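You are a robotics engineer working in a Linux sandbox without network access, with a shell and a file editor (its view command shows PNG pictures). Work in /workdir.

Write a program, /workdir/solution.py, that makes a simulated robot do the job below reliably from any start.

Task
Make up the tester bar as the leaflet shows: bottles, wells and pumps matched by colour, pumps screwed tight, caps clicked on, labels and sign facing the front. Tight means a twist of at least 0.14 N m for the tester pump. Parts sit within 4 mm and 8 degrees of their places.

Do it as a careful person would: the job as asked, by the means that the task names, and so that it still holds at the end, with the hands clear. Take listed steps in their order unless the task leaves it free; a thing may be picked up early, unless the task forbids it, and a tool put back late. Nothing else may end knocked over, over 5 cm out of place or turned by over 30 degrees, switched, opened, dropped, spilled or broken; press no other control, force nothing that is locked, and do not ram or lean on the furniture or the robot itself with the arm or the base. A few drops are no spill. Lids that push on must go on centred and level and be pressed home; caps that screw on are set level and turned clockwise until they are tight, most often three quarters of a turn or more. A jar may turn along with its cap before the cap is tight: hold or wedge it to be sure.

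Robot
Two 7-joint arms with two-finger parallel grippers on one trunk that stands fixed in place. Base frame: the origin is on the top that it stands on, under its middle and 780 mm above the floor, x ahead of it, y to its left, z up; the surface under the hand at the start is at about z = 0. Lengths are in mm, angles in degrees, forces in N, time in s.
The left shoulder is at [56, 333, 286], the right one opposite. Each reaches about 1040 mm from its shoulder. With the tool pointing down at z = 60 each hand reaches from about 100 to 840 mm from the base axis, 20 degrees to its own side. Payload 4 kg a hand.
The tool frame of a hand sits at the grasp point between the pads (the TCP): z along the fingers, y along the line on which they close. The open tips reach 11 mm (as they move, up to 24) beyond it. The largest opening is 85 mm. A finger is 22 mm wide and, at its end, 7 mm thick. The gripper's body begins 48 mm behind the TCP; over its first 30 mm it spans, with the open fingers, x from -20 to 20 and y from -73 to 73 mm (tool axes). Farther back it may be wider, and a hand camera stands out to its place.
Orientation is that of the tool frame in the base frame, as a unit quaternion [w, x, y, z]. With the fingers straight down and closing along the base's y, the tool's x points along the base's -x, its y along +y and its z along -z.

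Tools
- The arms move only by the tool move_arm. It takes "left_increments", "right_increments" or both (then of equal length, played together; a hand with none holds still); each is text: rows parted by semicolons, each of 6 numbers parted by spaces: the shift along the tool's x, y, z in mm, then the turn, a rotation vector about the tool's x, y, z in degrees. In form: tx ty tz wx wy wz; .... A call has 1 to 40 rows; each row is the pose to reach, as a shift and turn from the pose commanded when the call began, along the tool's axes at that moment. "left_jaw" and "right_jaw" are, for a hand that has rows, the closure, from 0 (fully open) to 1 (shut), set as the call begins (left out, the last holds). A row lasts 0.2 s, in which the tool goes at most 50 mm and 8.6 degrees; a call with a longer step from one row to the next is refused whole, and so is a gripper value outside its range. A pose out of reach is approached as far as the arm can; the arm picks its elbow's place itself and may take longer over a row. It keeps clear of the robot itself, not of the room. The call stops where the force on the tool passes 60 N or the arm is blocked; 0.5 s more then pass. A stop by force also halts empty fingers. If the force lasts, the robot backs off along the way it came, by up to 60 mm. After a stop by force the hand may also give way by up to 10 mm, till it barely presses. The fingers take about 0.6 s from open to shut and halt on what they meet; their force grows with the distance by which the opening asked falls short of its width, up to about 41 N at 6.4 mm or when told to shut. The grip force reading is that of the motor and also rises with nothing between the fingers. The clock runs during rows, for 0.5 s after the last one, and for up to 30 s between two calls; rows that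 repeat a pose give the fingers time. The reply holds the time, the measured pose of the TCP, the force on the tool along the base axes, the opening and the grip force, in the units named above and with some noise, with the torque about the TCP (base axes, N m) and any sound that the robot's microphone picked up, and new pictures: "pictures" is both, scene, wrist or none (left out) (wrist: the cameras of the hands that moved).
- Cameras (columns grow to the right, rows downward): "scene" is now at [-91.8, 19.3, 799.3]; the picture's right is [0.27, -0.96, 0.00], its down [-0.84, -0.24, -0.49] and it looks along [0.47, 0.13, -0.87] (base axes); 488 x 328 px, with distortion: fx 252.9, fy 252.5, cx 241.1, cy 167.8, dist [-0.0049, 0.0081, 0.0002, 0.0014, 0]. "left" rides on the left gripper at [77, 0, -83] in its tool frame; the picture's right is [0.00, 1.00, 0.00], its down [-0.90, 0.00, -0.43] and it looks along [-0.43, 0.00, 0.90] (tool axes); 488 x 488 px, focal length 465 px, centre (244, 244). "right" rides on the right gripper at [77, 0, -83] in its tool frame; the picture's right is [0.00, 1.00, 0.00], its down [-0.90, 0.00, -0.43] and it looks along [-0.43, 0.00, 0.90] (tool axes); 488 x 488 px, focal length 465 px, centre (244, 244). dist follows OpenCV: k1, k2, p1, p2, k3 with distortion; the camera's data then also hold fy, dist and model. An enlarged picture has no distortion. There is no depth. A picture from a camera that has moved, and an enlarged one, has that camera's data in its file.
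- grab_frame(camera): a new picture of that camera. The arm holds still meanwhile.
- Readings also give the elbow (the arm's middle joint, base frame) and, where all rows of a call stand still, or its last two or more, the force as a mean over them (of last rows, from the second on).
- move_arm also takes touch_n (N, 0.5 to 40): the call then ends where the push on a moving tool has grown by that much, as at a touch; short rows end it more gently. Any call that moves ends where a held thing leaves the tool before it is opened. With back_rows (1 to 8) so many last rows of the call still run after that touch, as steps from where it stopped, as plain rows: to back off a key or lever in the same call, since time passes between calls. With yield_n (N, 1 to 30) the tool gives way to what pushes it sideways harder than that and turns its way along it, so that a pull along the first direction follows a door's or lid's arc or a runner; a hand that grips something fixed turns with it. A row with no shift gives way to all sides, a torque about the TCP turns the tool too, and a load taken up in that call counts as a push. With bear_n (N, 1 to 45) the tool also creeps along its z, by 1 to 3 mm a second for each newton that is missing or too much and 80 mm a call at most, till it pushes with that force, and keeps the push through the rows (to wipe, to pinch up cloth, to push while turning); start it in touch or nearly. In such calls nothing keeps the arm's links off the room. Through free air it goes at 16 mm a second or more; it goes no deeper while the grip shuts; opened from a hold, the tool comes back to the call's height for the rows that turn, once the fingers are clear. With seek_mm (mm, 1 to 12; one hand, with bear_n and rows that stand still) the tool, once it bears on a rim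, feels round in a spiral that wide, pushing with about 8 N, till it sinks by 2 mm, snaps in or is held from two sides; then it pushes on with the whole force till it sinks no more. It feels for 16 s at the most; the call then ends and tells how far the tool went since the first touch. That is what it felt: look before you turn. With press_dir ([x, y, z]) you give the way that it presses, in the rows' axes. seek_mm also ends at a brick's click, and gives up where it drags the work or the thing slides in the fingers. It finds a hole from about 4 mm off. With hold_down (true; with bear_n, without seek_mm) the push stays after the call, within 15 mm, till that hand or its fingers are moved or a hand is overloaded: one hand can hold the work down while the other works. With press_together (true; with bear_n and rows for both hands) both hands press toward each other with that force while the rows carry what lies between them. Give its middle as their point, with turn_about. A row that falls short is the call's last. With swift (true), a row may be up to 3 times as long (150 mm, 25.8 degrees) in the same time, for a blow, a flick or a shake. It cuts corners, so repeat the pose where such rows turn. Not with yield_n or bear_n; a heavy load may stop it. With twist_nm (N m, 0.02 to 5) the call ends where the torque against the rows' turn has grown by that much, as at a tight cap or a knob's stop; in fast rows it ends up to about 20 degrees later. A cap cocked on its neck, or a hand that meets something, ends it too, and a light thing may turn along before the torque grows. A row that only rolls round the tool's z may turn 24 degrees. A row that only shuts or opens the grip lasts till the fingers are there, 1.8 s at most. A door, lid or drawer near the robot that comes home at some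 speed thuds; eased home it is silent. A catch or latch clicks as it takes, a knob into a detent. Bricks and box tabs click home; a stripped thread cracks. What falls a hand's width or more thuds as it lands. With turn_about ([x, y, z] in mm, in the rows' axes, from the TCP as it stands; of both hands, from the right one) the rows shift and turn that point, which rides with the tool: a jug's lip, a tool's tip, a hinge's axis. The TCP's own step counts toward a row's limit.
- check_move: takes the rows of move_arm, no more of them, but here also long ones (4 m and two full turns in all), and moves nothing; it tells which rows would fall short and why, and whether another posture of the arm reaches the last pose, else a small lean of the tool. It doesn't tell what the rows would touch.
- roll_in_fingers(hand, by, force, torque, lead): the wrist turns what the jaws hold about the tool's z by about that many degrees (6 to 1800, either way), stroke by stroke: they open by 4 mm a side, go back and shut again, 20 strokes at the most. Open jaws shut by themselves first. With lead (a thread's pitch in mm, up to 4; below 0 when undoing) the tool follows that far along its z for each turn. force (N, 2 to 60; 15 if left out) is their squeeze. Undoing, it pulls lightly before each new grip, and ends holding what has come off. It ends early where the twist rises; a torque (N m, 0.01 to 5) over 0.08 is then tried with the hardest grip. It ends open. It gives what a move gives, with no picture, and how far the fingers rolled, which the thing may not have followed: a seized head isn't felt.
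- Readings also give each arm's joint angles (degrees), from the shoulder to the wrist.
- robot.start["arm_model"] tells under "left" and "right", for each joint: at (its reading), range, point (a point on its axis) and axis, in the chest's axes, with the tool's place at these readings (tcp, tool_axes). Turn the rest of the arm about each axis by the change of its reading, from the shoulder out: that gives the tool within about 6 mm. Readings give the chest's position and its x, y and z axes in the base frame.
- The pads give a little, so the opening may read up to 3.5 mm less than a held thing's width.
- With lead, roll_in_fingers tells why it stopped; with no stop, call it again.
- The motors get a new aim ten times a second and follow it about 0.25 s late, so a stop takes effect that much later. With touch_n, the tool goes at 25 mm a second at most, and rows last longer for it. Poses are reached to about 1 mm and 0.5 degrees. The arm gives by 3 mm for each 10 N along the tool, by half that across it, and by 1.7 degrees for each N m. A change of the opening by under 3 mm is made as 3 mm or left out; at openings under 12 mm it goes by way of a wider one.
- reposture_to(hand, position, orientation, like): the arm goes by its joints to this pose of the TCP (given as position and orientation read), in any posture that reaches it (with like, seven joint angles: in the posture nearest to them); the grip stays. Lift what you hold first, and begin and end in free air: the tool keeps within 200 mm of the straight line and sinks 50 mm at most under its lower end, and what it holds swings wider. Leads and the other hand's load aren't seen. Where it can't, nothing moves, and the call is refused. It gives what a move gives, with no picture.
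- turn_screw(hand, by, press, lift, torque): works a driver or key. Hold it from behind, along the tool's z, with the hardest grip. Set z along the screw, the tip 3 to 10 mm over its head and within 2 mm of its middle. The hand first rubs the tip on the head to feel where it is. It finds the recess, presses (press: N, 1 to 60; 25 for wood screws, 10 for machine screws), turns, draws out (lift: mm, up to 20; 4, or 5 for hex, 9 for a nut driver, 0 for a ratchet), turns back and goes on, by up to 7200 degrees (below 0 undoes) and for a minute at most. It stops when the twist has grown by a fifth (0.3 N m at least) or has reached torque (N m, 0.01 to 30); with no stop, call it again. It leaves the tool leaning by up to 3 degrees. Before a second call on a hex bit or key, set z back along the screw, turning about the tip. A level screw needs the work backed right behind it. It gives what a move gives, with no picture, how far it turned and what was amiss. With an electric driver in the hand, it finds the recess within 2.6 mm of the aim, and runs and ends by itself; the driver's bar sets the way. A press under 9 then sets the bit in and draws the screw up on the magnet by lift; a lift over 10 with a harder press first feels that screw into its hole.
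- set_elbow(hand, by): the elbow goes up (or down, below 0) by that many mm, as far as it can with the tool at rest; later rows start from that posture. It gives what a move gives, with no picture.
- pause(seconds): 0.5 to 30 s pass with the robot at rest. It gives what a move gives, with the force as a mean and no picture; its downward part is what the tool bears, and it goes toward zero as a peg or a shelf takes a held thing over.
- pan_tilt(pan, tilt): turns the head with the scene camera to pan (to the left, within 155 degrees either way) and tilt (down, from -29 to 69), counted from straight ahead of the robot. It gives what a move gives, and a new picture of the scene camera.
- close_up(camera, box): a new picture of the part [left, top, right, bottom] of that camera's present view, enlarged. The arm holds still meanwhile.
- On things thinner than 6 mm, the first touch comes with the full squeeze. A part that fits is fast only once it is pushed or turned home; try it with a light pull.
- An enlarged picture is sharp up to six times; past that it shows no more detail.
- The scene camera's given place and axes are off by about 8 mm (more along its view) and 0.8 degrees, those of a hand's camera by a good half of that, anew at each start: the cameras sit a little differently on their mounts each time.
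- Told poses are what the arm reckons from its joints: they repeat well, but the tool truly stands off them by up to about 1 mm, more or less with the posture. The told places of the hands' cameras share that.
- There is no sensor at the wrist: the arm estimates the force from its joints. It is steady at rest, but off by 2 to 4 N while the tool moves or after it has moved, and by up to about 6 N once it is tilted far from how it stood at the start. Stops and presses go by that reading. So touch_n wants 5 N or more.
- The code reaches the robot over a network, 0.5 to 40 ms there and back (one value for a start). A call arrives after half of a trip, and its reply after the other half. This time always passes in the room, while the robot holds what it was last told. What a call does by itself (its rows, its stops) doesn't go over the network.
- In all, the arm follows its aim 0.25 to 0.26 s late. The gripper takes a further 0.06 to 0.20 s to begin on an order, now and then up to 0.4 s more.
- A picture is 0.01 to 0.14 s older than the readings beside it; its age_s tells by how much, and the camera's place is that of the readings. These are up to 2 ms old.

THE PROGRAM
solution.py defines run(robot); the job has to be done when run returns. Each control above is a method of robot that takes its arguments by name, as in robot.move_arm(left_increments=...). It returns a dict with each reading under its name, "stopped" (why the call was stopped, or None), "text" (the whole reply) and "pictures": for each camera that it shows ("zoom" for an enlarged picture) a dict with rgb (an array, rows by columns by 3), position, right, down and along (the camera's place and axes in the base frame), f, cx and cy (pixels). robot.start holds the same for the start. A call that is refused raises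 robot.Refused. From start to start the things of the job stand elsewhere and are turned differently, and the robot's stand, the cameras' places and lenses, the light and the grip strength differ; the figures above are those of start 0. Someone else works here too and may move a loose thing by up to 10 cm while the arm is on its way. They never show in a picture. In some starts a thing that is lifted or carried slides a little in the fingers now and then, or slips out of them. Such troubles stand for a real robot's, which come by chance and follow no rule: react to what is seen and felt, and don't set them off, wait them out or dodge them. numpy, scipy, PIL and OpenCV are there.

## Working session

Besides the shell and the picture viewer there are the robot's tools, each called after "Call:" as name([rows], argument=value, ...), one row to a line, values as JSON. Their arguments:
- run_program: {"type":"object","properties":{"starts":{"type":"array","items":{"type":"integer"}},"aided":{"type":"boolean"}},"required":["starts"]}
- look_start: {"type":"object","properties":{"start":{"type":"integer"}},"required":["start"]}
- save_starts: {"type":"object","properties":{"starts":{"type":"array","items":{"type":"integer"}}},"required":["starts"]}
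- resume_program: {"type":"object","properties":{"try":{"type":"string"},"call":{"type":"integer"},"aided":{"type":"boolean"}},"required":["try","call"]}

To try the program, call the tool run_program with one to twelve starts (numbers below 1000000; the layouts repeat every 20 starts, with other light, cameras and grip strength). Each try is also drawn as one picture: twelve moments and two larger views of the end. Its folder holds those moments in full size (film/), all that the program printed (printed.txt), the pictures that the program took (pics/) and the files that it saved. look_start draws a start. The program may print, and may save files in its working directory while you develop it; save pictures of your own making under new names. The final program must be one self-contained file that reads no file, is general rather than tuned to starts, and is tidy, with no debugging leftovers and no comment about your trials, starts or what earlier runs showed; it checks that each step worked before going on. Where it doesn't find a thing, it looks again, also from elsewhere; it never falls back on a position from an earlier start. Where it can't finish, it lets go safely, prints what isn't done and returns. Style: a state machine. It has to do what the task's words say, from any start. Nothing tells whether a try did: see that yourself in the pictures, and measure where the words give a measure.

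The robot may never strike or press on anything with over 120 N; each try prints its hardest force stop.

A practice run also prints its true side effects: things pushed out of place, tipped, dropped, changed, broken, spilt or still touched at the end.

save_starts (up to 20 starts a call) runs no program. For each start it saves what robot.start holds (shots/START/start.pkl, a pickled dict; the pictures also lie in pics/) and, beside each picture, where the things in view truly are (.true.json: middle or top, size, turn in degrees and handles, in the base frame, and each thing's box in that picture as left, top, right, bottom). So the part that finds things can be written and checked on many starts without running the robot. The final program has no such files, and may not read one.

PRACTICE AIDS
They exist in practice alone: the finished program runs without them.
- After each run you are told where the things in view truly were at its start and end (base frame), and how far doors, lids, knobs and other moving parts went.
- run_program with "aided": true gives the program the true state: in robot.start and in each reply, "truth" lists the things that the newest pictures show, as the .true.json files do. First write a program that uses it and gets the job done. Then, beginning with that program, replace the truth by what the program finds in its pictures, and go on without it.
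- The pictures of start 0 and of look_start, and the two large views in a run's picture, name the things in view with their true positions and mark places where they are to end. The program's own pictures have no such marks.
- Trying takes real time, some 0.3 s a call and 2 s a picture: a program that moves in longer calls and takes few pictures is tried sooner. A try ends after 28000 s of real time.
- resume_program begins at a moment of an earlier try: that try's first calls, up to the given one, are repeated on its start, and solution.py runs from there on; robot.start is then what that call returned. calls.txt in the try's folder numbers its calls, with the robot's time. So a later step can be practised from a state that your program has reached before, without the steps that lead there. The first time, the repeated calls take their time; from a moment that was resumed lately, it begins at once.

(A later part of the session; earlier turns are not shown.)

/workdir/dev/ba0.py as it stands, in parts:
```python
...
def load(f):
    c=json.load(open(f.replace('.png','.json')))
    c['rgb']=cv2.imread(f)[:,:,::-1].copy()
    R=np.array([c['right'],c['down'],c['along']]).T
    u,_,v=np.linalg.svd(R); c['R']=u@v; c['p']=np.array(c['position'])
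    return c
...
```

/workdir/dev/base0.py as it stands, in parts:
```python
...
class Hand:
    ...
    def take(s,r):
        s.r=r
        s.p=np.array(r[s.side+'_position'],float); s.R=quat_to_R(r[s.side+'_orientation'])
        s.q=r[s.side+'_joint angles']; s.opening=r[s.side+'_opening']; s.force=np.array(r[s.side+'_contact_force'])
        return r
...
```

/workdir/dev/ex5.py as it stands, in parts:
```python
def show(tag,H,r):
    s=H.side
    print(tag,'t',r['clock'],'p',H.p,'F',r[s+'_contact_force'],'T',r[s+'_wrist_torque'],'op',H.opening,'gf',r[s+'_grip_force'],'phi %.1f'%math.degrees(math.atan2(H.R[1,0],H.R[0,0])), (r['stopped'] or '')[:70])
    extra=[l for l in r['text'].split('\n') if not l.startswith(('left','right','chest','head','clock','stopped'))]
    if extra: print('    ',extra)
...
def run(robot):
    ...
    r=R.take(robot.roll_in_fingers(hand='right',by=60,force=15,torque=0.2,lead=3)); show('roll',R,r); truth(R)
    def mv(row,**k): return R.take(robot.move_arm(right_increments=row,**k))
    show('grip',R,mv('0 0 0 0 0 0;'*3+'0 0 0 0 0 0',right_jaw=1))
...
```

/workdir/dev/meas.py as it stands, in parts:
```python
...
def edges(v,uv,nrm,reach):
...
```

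```bash
mkdir -p /workdir/src && cd /workdir && cat > src/p1_geometry.py <<'E'
"""Makes up the tester bar: bottles into their wells, pumps screwed on, caps clicked on, sign into its slot.

Lengths are in mm and angles in degrees. A pose is a 4 x 4 matrix in the base frame. The frame of a part lies
in the middle of its foot, with z along its axis and x out of its front.
"""
import itertools
import math
from dataclasses import dataclass, field

import cv2
import numpy as np
from scipy.spatial.transform import Rotation


# ---------------------------------------------------------------- geometry

def shift(x=0.0, y=0.0, z=0.0):
    pose = np.eye(4)
    pose[:3, 3] = x, y, z
    return pose


def turn(x=0.0, y=0.0, z=0.0):
    """The turn by a rotation vector."""
    pose = np.eye(4)
    pose[:3, :3] = cv2.Rodrigues(np.radians([x, y, z]))[0]
    return pose


def inverse(pose):
    result = np.eye(4)
    result[:3, :3] = pose[:3, :3].T
    result[:3, 3] = -pose[:3, 3] @ pose[:3, :3]
    return result


def apply(pose, points):
    return np.asarray(points, float) @ pose[:3, :3].T + pose[:3, 3]


def as_step(pose):
    """The shift and the rotation vector that make up a pose."""
    return np.r_[pose[:3, 3], Rotation.from_matrix(pose[:3, :3]).as_rotvec(degrees=True)]


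def from_step(step):
    return shift(*step[:3]) @ turn(*step[3:6])


def difference(a, b):
    """The distance and the angle between two poses."""
    step = as_step(inverse(a) @ b)
    return np.linalg.norm(step[:3]), np.linalg.norm(step[3:])


def raised(pose, height):
    return shift(z=height) @ pose


def heading(vector):
    return math.degrees(math.atan2(vector[1], vector[0]))


def wrap(angle):
    return (angle + 180.0) % 360.0 - 180.0


def slant(pose):
    """The angle between a frame's z and the vertical."""
    return math.degrees(math.acos(np.clip(pose[2, 2], -1.0, 1.0)))


def downward(side, lean=0.0):
    """A tool that points down with its camera towards `side`; `lean` moves the wrist to that side too."""
    return turn(z=side) @ turn(x=180) @ turn(y=-lean)


def oval(z, half_x, half_y, power=2.0, count=48):
    angle = np.linspace(0.0, 2 * np.pi, count, endpoint=False)
    cos, sin = np.cos(angle), np.sin(angle)
    radius = (abs(cos) ** power + abs(sin) ** power) ** (-1 / power)
    return np.c_[half_x * radius * cos, half_y * radius * sin, np.full(count, float(z))]


def rectangle(z, half_x, half_y):
    return np.array([[half_x, half_y, z], [-half_x, half_y, z], [-half_x, -half_y, z], [half_x, -half_y, z]], float)


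def block(pose, low, high, half_x, half_y, corner=0.0):
    """An obstacle: a box between two heights of a frame, with rounded upright edges."""
    return inverse(pose @ shift(z=(low + high) / 2)), (half_x, half_y, (high - low) / 2), corner


class Obstacles:
    def __init__(self, blocks):
        frames, halves, corners = (np.array(column, float) for column in zip(*blocks))
        self.axes, self.origins = frames[:, :3, :3].transpose(0, 2, 1), frames[:, None, :3, 3]
        self.corners = corners[:, None]
        self.halves = halves[:, None] - self.corners[..., None] * [1, 1, 0]

    def clearance(self, pose, balls):
        """The least gap between the obstacles and balls (x, y, z, radius) that ride on a pose."""
        x, y, z = np.moveaxis(abs(apply(pose, balls[:, :3]) @ self.axes + self.origins) - self.halves, 2, 0)
        flat = np.hypot(np.maximum(x, 0), np.maximum(y, 0)) + np.minimum(np.maximum(x, y), 0) - self.corners
        gaps = np.hypot(np.maximum(flat, 0), np.maximum(z, 0)) + np.minimum(np.maximum(flat, z), 0)
        return float((gaps - balls[:, 3]).min())
E
cat > src/p2_arm.py <<'E'


# ---------------------------------------------------------------- the arms

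UPPER_ARM, FOREARM, WRIST_TO_TCP = 420.8, 314.3, 309.5
JOINT_LOW = np.array([-165, -115, -165, 16, -165, 12, -166])
JOINT_HIGH = np.array([165, 115, 165, 143, 165, 112, 166])
FULL_OPENING = 85.0
CAMERA_IN_TOOL = shift(77, 0, -83) @ turn(y=-25.45) @ turn(z=90)


class Trouble(Exception):
    """A step didn't work out."""


def finger_reach(opening):
    """How far the fingertips stand beyond the TCP."""
    return 24.0 - 13.0 * (opening / FULL_OPENING) ** 2.5


def hand_balls(opening):
    """The hand as balls (x, y, z, radius) in the tool frame."""
    tip, half, share = finger_reach(opening), opening / 2, opening / FULL_OPENING
    heel = np.array([half + 23, tip - 52])
    knuckle = np.array([52 + 15 * share, -63 - 27 * share])
    finger = [(x, half + 3, tip - 2.5, 3) for x in (-8.5, 0, 8.5)]
    finger += [(x, half + 7, tip - back, 7) for x in (-5, 5) for back in (12, 20, 28, 36)]
    finger += [(x, half + 9, tip - back, 9) for x in (-11, 11) for back in (46, 58)]
    finger += [(x, *(heel + (knuckle - heel) * t), 10) for x in (-6, 6) for t in (0, 0.25, 0.5, 0.75, 1)]
    finger += [(0, 38, -92, 20), (0, 0, -59, 12), (14, 14, -59, 12), (-14, 14, -59, 12), (0, 26, -59, 12)]
    finger += [(x, 5, z, 12) for x in (76, 91) for z in (-92, -106)]
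    finger += [(x, y, -152, 19) for x, y in ((66, 0), (66, 28), (38, 30))]
    finger += [(-44, 9, z, 13) for z in (-96, -112)] + [(50, 0, -108, 16)]
    trunk = [(0, 0, z, 39) for z in (-92, -115, -138)] + [(0, 0, z, 48) for z in range(-185, -336, -30)]
    return np.vstack([finger, np.array(finger) * [1, -1, 1, 1], trunk])


class Arm:
    """One arm: its readings, its kinematics with the elbow up, and its moves."""

    def __init__(self, robot, side):
        self.robot, self.side = robot, side
        self.sign = 1 if side == 'left' else -1
        self.directions = np.array([-self.sign, 1, self.sign, 1, self.sign, 1, self.sign])
        base = robot.start['arm_model'][side]['point'][0]
        self.shoulder = np.array([base[0], base[1], 0.0]) + robot.start['chest position']
        self.mount = np.zeros(6)
        self.read(robot.start)

    def read(self, reply):
        w, x, y, z = reply[self.side + '_orientation']
        self.pose = shift(*reply[self.side + '_position'])
        self.pose[:3, :3] = Rotation.from_quat([x, y, z, w]).as_matrix()
        self.angles = np.array(reply[self.side + '_joint angles']) * self.directions
        self.opening = reply[self.side + '_opening']
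        self.force = np.array(reply[self.side + '_contact_force'])
        self.torque = np.array(reply[self.side + '_wrist_torque'])
        return reply

    def angles_for(self, pose):
        """The joint angles that reach a pose with the elbow up, or None."""
        wrist = pose[:3, 3] - pose[:3, 2] * WRIST_TO_TCP - self.shoulder
        span = np.linalg.norm(wrist)
        if not UPPER_ARM - FOREARM < span < UPPER_ARM + FOREARM:
            return None
        bend = math.acos((span ** 2 - UPPER_ARM ** 2 - FOREARM ** 2) / (2 * UPPER_ARM * FOREARM))
        pitch = math.acos(wrist[2] / span) - math.atan2(FOREARM * math.sin(bend), UPPER_ARM + FOREARM * math.cos(bend))
        swing, pitch, bend = heading(wrist), math.degrees(pitch), math.degrees(bend)
        rest = inverse(turn(z=swing) @ turn(y=pitch + bend)) @ pose
        return np.array([swing, pitch, 0.0, bend, heading(rest[:2, 2]), slant(rest), heading(rest[2, :2] * [1, -1])])

    def pose_at(self, angles):
        swing, pitch, _, bend, twist, nod, roll = angles
        return (shift(*self.shoulder) @ turn(z=swing) @ turn(y=pitch) @ shift(z=UPPER_ARM) @ turn(y=bend)
                @ shift(z=FOREARM) @ turn(z=twist) @ turn(y=nod) @ shift(z=WRIST_TO_TCP) @ turn(z=roll + 180))

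    def leeway(self, pose):
        """How far the joints stay inside their working range at a pose; below 0 if it is out of reach."""
        angles = self.angles_for(pose)
        return -1.0 if angles is None else float(np.minimum(angles - JOINT_LOW, JOINT_HIGH - angles).min())

    def play(self, poses, opening=None, **options):
        """Runs through poses, one to a row, in one call."""
        origin = inverse(self.pose)
        rows = (' '.join('%.2f' % value for value in as_step(origin @ pose)) for pose in poses)
        options[self.side + '_increments'] = '; '.join(rows)
        if opening is not None:
            options[self.side + '_jaw'] = float(np.clip(1 - opening / FULL_OPENING, 0, 1))
        return self.read(self.robot.move_arm(**options))

    def move(self, goal, pace=35.0, rest=0, **options):
        """Goes straight to a pose at `pace` mm a row and stands there for `rest` rows."""
        start, step = self.pose, as_step(inverse(self.pose) @ goal)
        count = max(1, math.ceil(np.linalg.norm(step[:3]) / pace), math.ceil(np.linalg.norm(step[3:]) / 7))
        count = min(count, 40 - rest)
        return self.play([start @ from_step(step * (k + 1) / count) for k in range(count)] + [goal] * rest, **options)

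    def settle(self, goal, within=0.35):
        """Takes out what is left between the tool and a pose nearby."""
        for _ in range(3):
            distance, angle = difference(self.pose, goal)
            if distance < within and angle < within:
                break
            self.move(goal, rest=1)

    def set_opening(self, opening):
        return self.play([self.pose] * 4, opening)

    def swing_to(self, pose):
        """Goes to a pose by the joints and ends with the elbow up. Tells whether the robot took the order."""
        x, y, z, w = Rotation.from_matrix(pose[:3, :3]).as_quat()
        try:
            reply = self.read(self.robot.reposture_to(
                hand=self.side, position=pose[:3, 3].tolist(), orientation=[float(v) for v in (w, x, y, z)],
                like=(self.angles_for(pose) * self.directions).tolist()))
        except self.robot.Refused:
            return False
        if reply['stopped']:
            raise Trouble('the %s arm was stopped on its way' % self.side)
        return True

    def way_between(self, start, goal, count):
        first, last = self.angles_for(start), self.angles_for(goal)
        return [self.pose_at(first + (last - first) * k / count) for k in range(count + 1)]

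    def lifted_to(self, pose, height):
        """The pose moved up to a height, or as near to it as the arm reaches."""
        lift = height - pose[2, 3]
        while lift > 0 and self.leeway(raised(pose, lift)) < min(0.0, self.leeway(pose) + 0.5):
            lift -= 10
        return raised(pose, max(lift, 0))

    def travel(self, goal, obstacles, balls):
        """Goes up, across and down to a pose, no higher than it takes to keep the balls off the obstacles."""
        best = None
        for height in max(self.pose[2, 3], goal[2, 3]) + np.arange(0, 330, 25):
            start, end = self.lifted_to(self.pose, height), self.lifted_to(goal, height)
            if self.angles_for(start) is None or self.angles_for(end) is None:
                continue
            gaps = np.array([obstacles.clearance(pose, balls) for pose in self.way_between(start, end, 30)])
            spare = gaps.min() - min(22.0, max(min(gaps[0], gaps[-1]) - 1, 10.0))
            if best is None or spare > best[0]:
                best = spare, start, end
            if spare >= 0:
                break
        if best is None or best[0] < -10:
            raise Trouble('there is no free way for the %s arm' % self.side)
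        _, start, end = best
        if difference(self.pose, start)[0] > 2:
            self.move(start)
        change = abs(self.angles_for(end) - self.angles_for(start))
        if change.max() > 8 or abs(self.angles - self.angles_for(start)).max() > 45:
            hops = self.way_between(start, end, max(1, math.ceil(change[:6].max() / 50)))
            for before, pose in zip(hops, hops[1:]):
                if not self.swing_to(pose):
                    for part_way in self.way_between(before, pose, 4)[1:]:
                        self.move(part_way)
        elif difference(end, goal)[0] > 2:
            self.move(end)
        if self.move(goal, rest=1)['stopped'] or difference(self.pose, goal)[0] > 8:
            raise Trouble('the %s arm fell short of its aim' % self.side)

    def view_pose(self, point, side, distance, slope=0.0):
        """The pose whose camera sees a point from `slope` degrees off the vertical, towards `side`."""
        tool = downward(side, slope - 25.45)
        camera = tool @ CAMERA_IN_TOOL
        return shift(*(np.asarray(point) - camera[:3, 3] - camera[:3, 2] * distance)) @ tool
E
cat > dev/t_kin.py <<'E'
exec(open('src/p1_geometry.py').read()+open('src/p2_arm.py').read())
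import pickle
np.set_printoptions(suppress=True,precision=2,linewidth=170)
class R: pass
r=R(); r.start=pickle.load(open('shots/0/start.pkl','rb'))
for s in('left','right'):
    a=Arm(r,s); q=a.angles_for(a.pose); print(a.angles,q,difference(a.pose_at(q),a.pose))
    c=r.start['pictures'][s]; C=a.pose@CAMERA_IN_TOOL; print(C[:3].T,c['right'],c['down'],c['along'],c['position'])
print(downward(0,20)); v=a.view_pose([300,0,0],0,400,0); print(v, v@CAMERA_IN_TOOL)
E
python3 dev/t_kin.py
```

```text
[  49.9    5.8   16.9   98.1   -1.7   76.3 -112.9] [  64.72    6.05    0.     97.66    0.     76.3  -115.28] (np.float64(1.7053025658242404e-13), np.float64(2.391008119181158e-14))
[[ -0.     1.    -0.  ]
 [  0.9    0.     0.43]
 [  0.43   0.    -0.9 ]
 [132.2  646.1  403.3 ]] [0. 1. 0.] [ 0.9  -0.    0.43] [ 0.43 -0.   -0.9 ] [132.4 645.6 403.1]
[  45.3   18.7   -0.5   78.4    0.1   82.8 -135.2] [  45.13   18.69    0.     78.39   -0.08   82.84 -134.86] (np.float64(2.7795302051556306e-13), np.float64(3.839600762750001e-14))
[[ -0.     1.    -0.  ]
 [  0.9    0.     0.43]
 [  0.43   0.    -0.9 ]
 [298.53 -13.5  419.05]] [0. 1. 0.] [ 0.9  -0.    0.43] [ 0.43  0.   -0.9 ] [298.6 -13.6 417.5]
[[ 0.94  0.   -0.34  0.  ]
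 [-0.   -1.   -0.    0.  ]
 [-0.34  0.   -0.94  0.  ]
 [ 0.    0.    0.    1.  ]]
[[  0.9    0.     0.43 266.14]
 [  0.    -1.    -0.     0.  ]
 [  0.43   0.    -0.9  291.97]
 [  0.     0.     0.     1.  ]] [[  0.  -1.  -0. 300.]
 [ -1.  -0.  -0.   0.]
 [  0.  -0.  -1. 400.]
 [  0.   0.   0.   1.]]
```

```bash
cd /workdir && cat > dev/ex7.py <<'E'

import pickle
def run(robot):
    L,R=Arm(robot,'left'),Arm(robot,'right')
    T0=robot.start['truth']
    P=[t['centre'] for t in T0 if t['name']=='tester pump']
    off=np.array([max(p[0] for p in P)-440,max(p[1] for p in P)+171,0.])
    O=shift(*off); log={}; seen={}
    blocks=[block(np.eye(4),-50,8,2000,2000)]+[block(shift(*a.shoulder[:2]),0,700,48,48,48) for a in(L,R)]
    blocks+=[block(O@shift(245,270),0,50,50,160),block(O@shift(375,570),0,125,70,75),block(O@shift(245,575),0,50,10,75),block(O@shift(405,-206),0,145,70,70),block(O@shift(249,-204),0,42,70,70),block(O@shift(600,300),0,275,80,600)]
    blocks+=[block(O@shift(320,255)@turn(y=20),0,283,3,226)]
    obs=Obstacles(blocks)
    def snap(H,tag):
        r=robot.grab_frame(camera=H.side); log[tag]=dict(side=H.side,pic=r['pictures'][H.side],truth=r['truth'],pose=H.pose,opening=H.opening)
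        for t in r['truth']:
            if 'centre' in t: seen[(t['name'],round(t['centre'][0]/5),round(t['centre'][1]/5))]=t
    def shot(H,tag,*poses):
        for p in poses:
            if H.leeway(p)>0 and obs.clearance(p,hand_balls(H.opening))>8:
                try: H.travel(p,obs,hand_balls(H.opening))
                except Trouble as e: print(tag,e,difference(H.pose,p),H.angles.round()); return
                H.move(p,rest=1)
                dq=abs(H.angles-H.angles_for(H.pose)).max()
                if dq>25: print(tag,'posture',H.angles.round(),H.angles_for(H.pose).round())
                snap(H,tag); return
        print(tag,'no pose')
    def park(H):
        H.travel(shift(*(H.shoulder[:2]+[130,H.sign*390]),360)@downward(H.sign*40),obs,hand_balls(85))
    for H in (L,R):
        H.move(raised(H.pose,380-H.pose[2,3]))
        q=H.angles_for(H.pose); q[6]=np.clip(q[6],-150,150)
        print(H.side,H.swing_to(H.pose_at(q)),H.angles.round(),q.round())
    park(L)
    shot(R,'S_right',R.view_pose([330,-190,0],20,500))
    shot(R,'S_mid',R.view_pose([290,180,0],60,480))
    W=O@shift(260,153,50)
    for z,a in((75,157),(75,-23),(160,157),(160,-23)): shot(R,f'C_right{z}_{a}',W@shift(z=z)@downward(a))
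    R.set_opening(48)
    things=list(seen.values())
    for i,t in enumerate([t for t in things if t['name']=='tester pump']):
        c=shift(*t['centre'][:2],183)
        shot(R,f'pump{i}',*[c@downward(a+90*i,[0,20,-20,0][i]) for a in (20,50,110,170)])
    for i,t in enumerate([t for t in things if t['name']=='dust cap']):
        c=shift(*t['centre'][:2],105)
        a0=t['yaw'] if t['tilt']>30 else 70*i
        shot(R,f'cap{i}',*[c@downward(a0+a) for a in (0,180,90,-90)])
        if t['tilt']>30:
            for a in(0,90,180,270): shot(R,f'capend{i}_{a}',*[R.view_pose(t['centre'],a0+a+b,d,s) for b,d,s in((0,220,35),(0,280,30),(20,280,30),(-20,280,30))])
    R.set_opening(85); park(R)
    shot(L,'S_left',L.view_pose([330,540,0],70,520))
    shot(L,'S_bar',L.view_pose([330,260,0],-20,520))
    for z,a in((90,49),(90,-131),(160,49),(160,-131)): shot(L,f'C_left{z}_{a}',W@shift(z=z)@downward(a))
    L.set_opening(50)
    things=list(seen.values())
    for i,t in enumerate([t for t in things if t['name']=='tester bottle']):
        c=shift(*t['centre'][:2],163)
        shot(L,f'bottle{i}',*[c@downward(t['yaw']+a,l) for l in([0,20,-20,30] if i%2 else [20,-20,0,30]) for a in (0,180)])
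        if i<2: shot(L,f'label{i}',*[L.view_pose(t['centre'],t['yaw']+a,330,30) for a in (90,-90)])
    L.set_opening(25)
    shot(L,'sign',O@shift(245,575,125)@downward(90))
    shot(L,'signface',L.view_pose(off+[245,575,30],170,300,25))
    pickle.dump((off,log),open('survey.pkl','wb'))
    print('pictures',len(log))
E
cat src/p1_geometry.py src/p2_arm.py dev/ex7.py > solution.py
```

```text
(no output)
```

Call:
run_program(starts=[2,8], aided=true)

```text
start 2: the program ran to its end; ended at 322 s after 156 calls; force stops 0; side effects: none; picture: runs/010_start2/film.png
truly, at the start (base frame, mm): tester bottle middle [335.0, 565.0, 66.0], turned -82.0 degrees; tester bottle middle [413.0, 560.0, 66.0], turned -104.0 degrees; tester bottle middle [340.0, 475.0, 66.0], turned -70.0 degrees; tester bottle middle [415.0, 472.0, 66.0], turned -96.0 degrees; tester sign middle [245.0, 525.0, 29.0], turned -90.0 degrees; tester pump middle [440.0, -221.0, 79.0], turned -90.0 degrees; dust cap middle [220.0, -231.0, 21.0], turned 121.0 degrees; tester pump middle [370.0, -221.0, 79.0], turned -90.0 degrees; dust cap middle [234.0, -297.0, 21.0], turned -61.0 degrees; tester pump middle [440.0, -291.0, 79.0], turned -90.0 degrees; dust cap middle [281.0, -218.0, 25.0], turned 180.0 degrees; tester pump middle [370.0, -291.0, 79.0], turned -90.0 degrees; dust cap middle [281.0, -290.0, 25.0], turned 180.0 degrees; flip lid middle [655.0, -59.0, 265.0], turned to -0.0 degrees (shut 0.0, open 165.0); conditioner bottle middle [577.0, 359.0, 161.0], turned -90.0 degrees; flip lid middle [655.0, 15.0, 265.0], turned to -0.0 degrees (shut 0.0, open 165.0)
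truly, at the end (base frame, mm): tester bottle middle [335.0, 565.0, 66.0], turned -82.0 degrees; tester bottle middle [413.0, 560.0, 66.0], turned -104.0 degrees; tester bottle middle [340.0, 475.0, 66.0], turned -70.0 degrees; tester bottle middle [415.0, 472.0, 66.0], turned -96.0 degrees; tester sign middle [245.0, 525.0, 29.0], turned -90.0 degrees; tester pump middle [440.0, -221.0, 79.0], turned -90.0 degrees; dust cap middle [220.0, -231.0, 21.0], turned 121.0 degrees; tester pump middle [370.0, -221.0, 79.0], turned -90.0 degrees; dust cap middle [234.0, -297.0, 21.0], turned -61.0 degrees; tester pump middle [440.0, -291.0, 79.0], turned -90.0 degrees; dust cap middle [281.0, -218.0, 25.0], turned 180.0 degrees; tester pump middle [370.0, -291.0, 79.0], turned -90.0 degrees; dust cap middle [281.0, -290.0, 25.0], turned 180.0 degrees; lab beaker middle [395.0, 675.0, 48.0], turned 180.0 degrees; hair towel middle [72.0, 828.0, 29.0], its own corners [[171.0, 885.0, 3.0], [51.0, 802.0, 5.0], [-33.0, 891.0, 3.0], [194.0, 818.0, 9.0]], 19% lying open; tester bar middle [243.0, 220.0, 29.0], turned -90.0 degrees
truly, parts that move: flip lid turns from 0 (shut) to 165 (open) degrees: -0 at the start, -0 to -0 on the way, -0 at the end; flip lid turns from 0 (shut) to 165 (open) degrees: -0 at the start, -0 to -0 on the way, -0 at the end; flip lid turns from 0 (shut) to 165 (open) degrees: -0 at the start, -0 to -0 on the way, -0 at the end; flip lid turns from 0 (shut) to 165 (open) degrees: -0 at the start, -0 to -0 on the way, -0 at the end; price checker switch slides from 0 (shut) to 14 (open) mm: 0 at the start, 0 to 0 on the way, 0 at the end; ticket printer switch slides from 0 (shut) to 14 (open) mm: 0 at the start, 0 to 0 on the way, 0 at the end; print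 key slides from 0 (shut) to 4 (open) mm: -0 at the start, -0 to -0 on the way, -0 at the end
left True [  -2.    5.    8.   88.   -1.   87. -149.] [   4.    5.    0.   88.   -0.   87. -150.]
right True [  30.   20.    2.   68.   -1.   92. -148.] [  32.   20.    0.   68.    0.   92. -148.]
cap0 no pose
capend0_90 no pose
cap1 no pose
capend1_270 no pose
cap2 no pose
pictures 31

start 8: the program ran to its end; ended at 280 s after 141 calls; force stops 0; side effects: none; picture: runs/010_start8/film.png
truly, at the start (base frame, mm): tester bottle middle [272.0, 605.0, 66.0], turned -171.0 degrees; tester bottle middle [381.0, 607.0, 66.0], turned 21.0 degrees; tester bottle middle [290.0, 525.0, 66.0], turned -70.0 degrees; tester bottle middle [365.0, 522.0, 66.0], turned -96.0 degrees; tester sign middle [195.0, 575.0, 29.0], turned -90.0 degrees; tester pump middle [390.0, -171.0, 79.0], turned -90.0 degrees; dust cap middle [167.0, -168.0, 25.0], turned 180.0 degrees; tester pump middle [320.0, -171.0, 79.0], turned -90.0 degrees; dust cap middle [167.0, -240.0, 25.0], turned 180.0 degrees; tester pump middle [390.0, -241.0, 79.0], turned -90.0 degrees; dust cap middle [231.0, -168.0, 25.0], turned 180.0 degrees; tester pump middle [320.0, -241.0, 79.0], turned -90.0 degrees; dust cap middle [246.0, -247.0, 21.0], turned -148.0 degrees; flip lid middle [605.0, 65.0, 265.0], turned to -0.0 degrees (shut 0.0, open 165.0); flip lid middle [605.0, -107.0, 270.0], turned to -0.0 degrees (shut 0.0, open 165.0); conditioner bottle middle [530.0, 142.0, 161.0], turned -90.0 degrees
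truly, at the end (base frame, mm): tester bottle middle [272.0, 605.0, 66.0], turned -171.0 degrees; tester bottle middle [381.0, 607.0, 66.0], turned 21.0 degrees; tester bottle middle [290.0, 525.0, 66.0], turned -70.0 degrees; tester bottle middle [365.0, 522.0, 66.0], turned -96.0 degrees; tester sign middle [195.0, 575.0, 29.0], turned -90.0 degrees; tester pump middle [390.0, -171.0, 79.0], turned -90.0 degrees; dust cap middle [167.0, -168.0, 25.0], turned 180.0 degrees; tester pump middle [320.0, -171.0, 79.0], turned -90.0 degrees; dust cap middle [167.0, -240.0, 25.0], turned 180.0 degrees; tester pump middle [390.0, -241.0, 79.0], turned -90.0 degrees; dust cap middle [231.0, -168.0, 25.0], turned 180.0 degrees; tester pump middle [320.0, -241.0, 79.0], turned -90.0 degrees; dust cap middle [246.0, -247.0, 21.0], turned -148.0 degrees; lab beaker middle [345.0, 725.0, 48.0], turned 180.0 degrees; hair towel middle [22.0, 878.0, 29.0], its own corners [[121.0, 935.0, 3.0], [1.0, 852.0, 5.0], [-83.0, 941.0, 3.0], [144.0, 868.0, 9.0]], 19% lying open; tester bar middle [193.0, 270.0, 29.0], turned -90.0 degrees
truly, parts that move: flip lid turns from 0 (shut) to 165 (open) degrees: -0 at the start, -0 to -0 on the way, -0 at the end; flip lid turns from 0 (shut) to 165 (open) degrees: -0 at the start, -0 to -0 on the way, -0 at the end; flip lid turns from 0 (shut) to 165 (open) degrees: -0 at the start, -0 to -0 on the way, -0 at the end; price checker switch slides from 0 (shut) to 14 (open) mm: 0 at the start, 0 to 0 on the way, 0 at the end; flip lid turns from 0 (shut) to 165 (open) degrees: -0 at the start, -0 to -0 on the way, 0 at the end; ticket printer switch slides from 0 (shut) to 14 (open) mm: 0 at the start, 0 to 0 on the way, 0 at the end; kitchen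 scale tare button slides from 0 (shut) to 2 (open) mm: -0 at the start, -0 to -0 on the way, -0 at the end
left True [  59.    5.    9.   88.   -1.   87. -112.] [  67.    5.    0.   88.    0.   87. -113.]
right True [  45.   18.   -0.   71.    0.   91. -135.] [  45.   18.    0.   71.    0.   91. -135.]
cap0 no pose
cap1 no pose
cap2 no pose
cap3 no pose
capend3_0 no pose
pictures 27
```

```bash
cd /workdir && cat > dev/sheet.py <<'E'
import pickle,sys,numpy as np,cv2,re
def sheet(items,out,cols=5,scale=0.8):
    ims=[]
    for tag,rgb in items:
        im=cv2.resize(np.ascontiguousarray(rgb[:,:,::-1]),None,fx=scale,fy=scale,interpolation=cv2.INTER_AREA)
        cv2.putText(im,tag,(3,12),0,.45,(255,0,255),1,cv2.LINE_AA); ims.append(im)
    while len(ims)%cols: ims.append(ims[0]*0)
    cv2.imwrite(out,np.vstack([np.hstack(ims[i:i+cols]) for i in range(0,len(ims),cols)]))
if __name__=='__main__':
    items=[]
    for d in sys.argv[4:]:
        off,log=pickle.load(open(f'runs/{d}/survey.pkl','rb'))
        items+=[(d[4:]+' '+k,v['pic']['rgb']) for k,v in log.items() if re.match(sys.argv[1],k)]
    sheet(items,'pics/a.png',int(sys.argv[2]),float(sys.argv[3]))
E
python3 dev/sheet.py '(S_|cap|pump)' 6 0.66 010_start2
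python3 - <<'E'
import pickle
off,log=pickle.load(open('runs/010_start2/survey.pkl','rb'))
S={}
for k,v in log.items():
    for t in v['truth']:
        if 'size' in t and not t['name'].startswith(('tester bo','tester p','dust','condi','sham')): S[t['name']]={a:b for a,b in t.items() if a not in('box','name')}
for k,v in S.items(): print(k,v)
print([t for t in log['S_right']['truth'] if t['name']=='dust cap'][:2])
E
```

```text
tester sign {'centre': [245.0, 525.0, 29.0], 'size': [150.0, 4.0, 42.0], 'yaw': -90.0, 'tilt': 0, 'foot_top_z': [8.0, 50.0]}
lab beaker {'centre': [395.0, 675.0, 48.0], 'size': [75.0, 71.0, 95.0], 'yaw': 180.0, 'tilt': 0, 'foot_top_z': [0.0, 95.0]}
leaflet {'centre': [429.0, 211.0, 133.0], 'size': [420.0, 193.0, 265.0], 'yaw': -91.0, 'tilt': 0, 'foot_top_z': [0.0, 265.0]}
tester bar {'centre': [243.0, 220.0, 29.0], 'size': [320.0, 100.0, 42.0], 'yaw': -90.0, 'tilt': 0, 'foot_top_z': [8.0, 50.0]}
kit board {'centre': [345.0, 150.0, 49.0], 'size': [956.0, 320.0, 98.0], 'yaw': -90.0, 'tilt': 0, 'foot_top_z': [0.0, 98.0]}
rubber stamp {'centre': [250.0, -370.0, 39.0], 'size': [62.0, 32.0, 78.0], 'yaw': -90.0, 'tilt': 0, 'foot_top_z': [0.0, 78.0], 'handles': [[250.0, -370.0, 61.0]]}
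price checker {'centre': [612.0, -395.0, 104.0], 'size': [128.0, 116.0, 208.0], 'yaw': -90.0, 'tilt': 0, 'foot_top_z': [0.0, 208.0]}
block of goods-in forms {'centre': [265.0, -510.0, 5.0], 'size': [127.0, 77.0, 9.0], 'yaw': -90.0, 'tilt': 0, 'foot_top_z': [0.0, 9.0]}
[{'name': 'dust cap', 'centre': [220.0, -231.0, 21.0], 'size': [26.0, 26.0, 34.0], 'yaw': 121.0, 'tilt': 90, 'foot_top_z': [8.0, 34.0]}, {'name': 'dust cap', 'centre': [234.0, -297.0, 21.0], 'size': [26.0, 26.0, 34.0], 'yaw': -61.0, 'tilt': 90, 'foot_top_z': [8.0, 34.0]}]
```

View /workdir/pics/a.png

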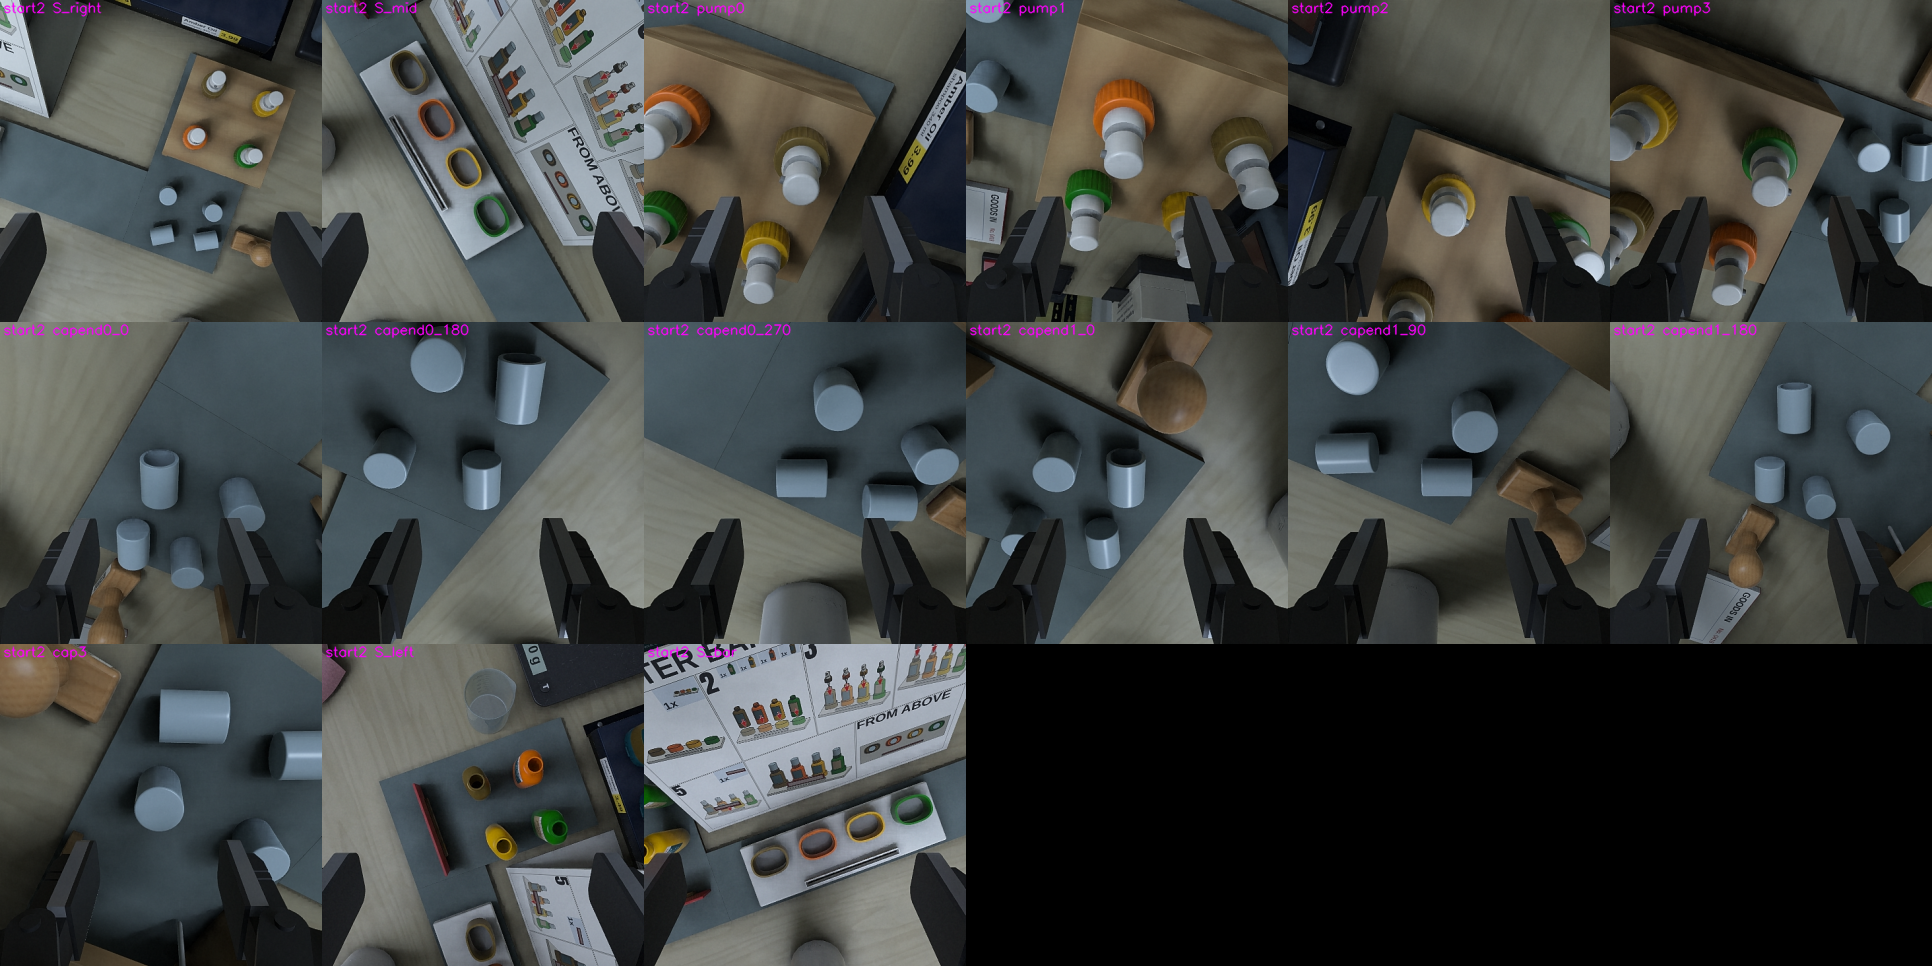

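```bash
cd /workdir && python3 - <<'E'
s=open('dev/ex7.py').read()
s=s.replace("shot(R,f'cap{i}',*[c@downward(a0+a) for a in (0,180,90,-90)])","shot(R,f'cap{i}',*[c@downward(a0+a,l) for l in (0,15,-15,30,-30,45,-45) for a in (0,180,90,-90)])")
s=s.replace("for a in(0,90,180,270): shot","for a in(0,180): shot").replace("print(H.side,H.swing_to(H.pose_at(q)),H.angles.round(),q.round())","H.swing_to(H.pose_at(q))")
s=s.replace("    L.set_opening(25)\n","    L.set_opening(25)\n    shot(L,'S_leaf',L.view_pose([380,430,100],150,450,15))\n")
open('dev/ex7.py','w').write(s)
E
cat src/p1_geometry.py src/p2_arm.py dev/ex7.py > solution.py
```

```text
(no output)
```

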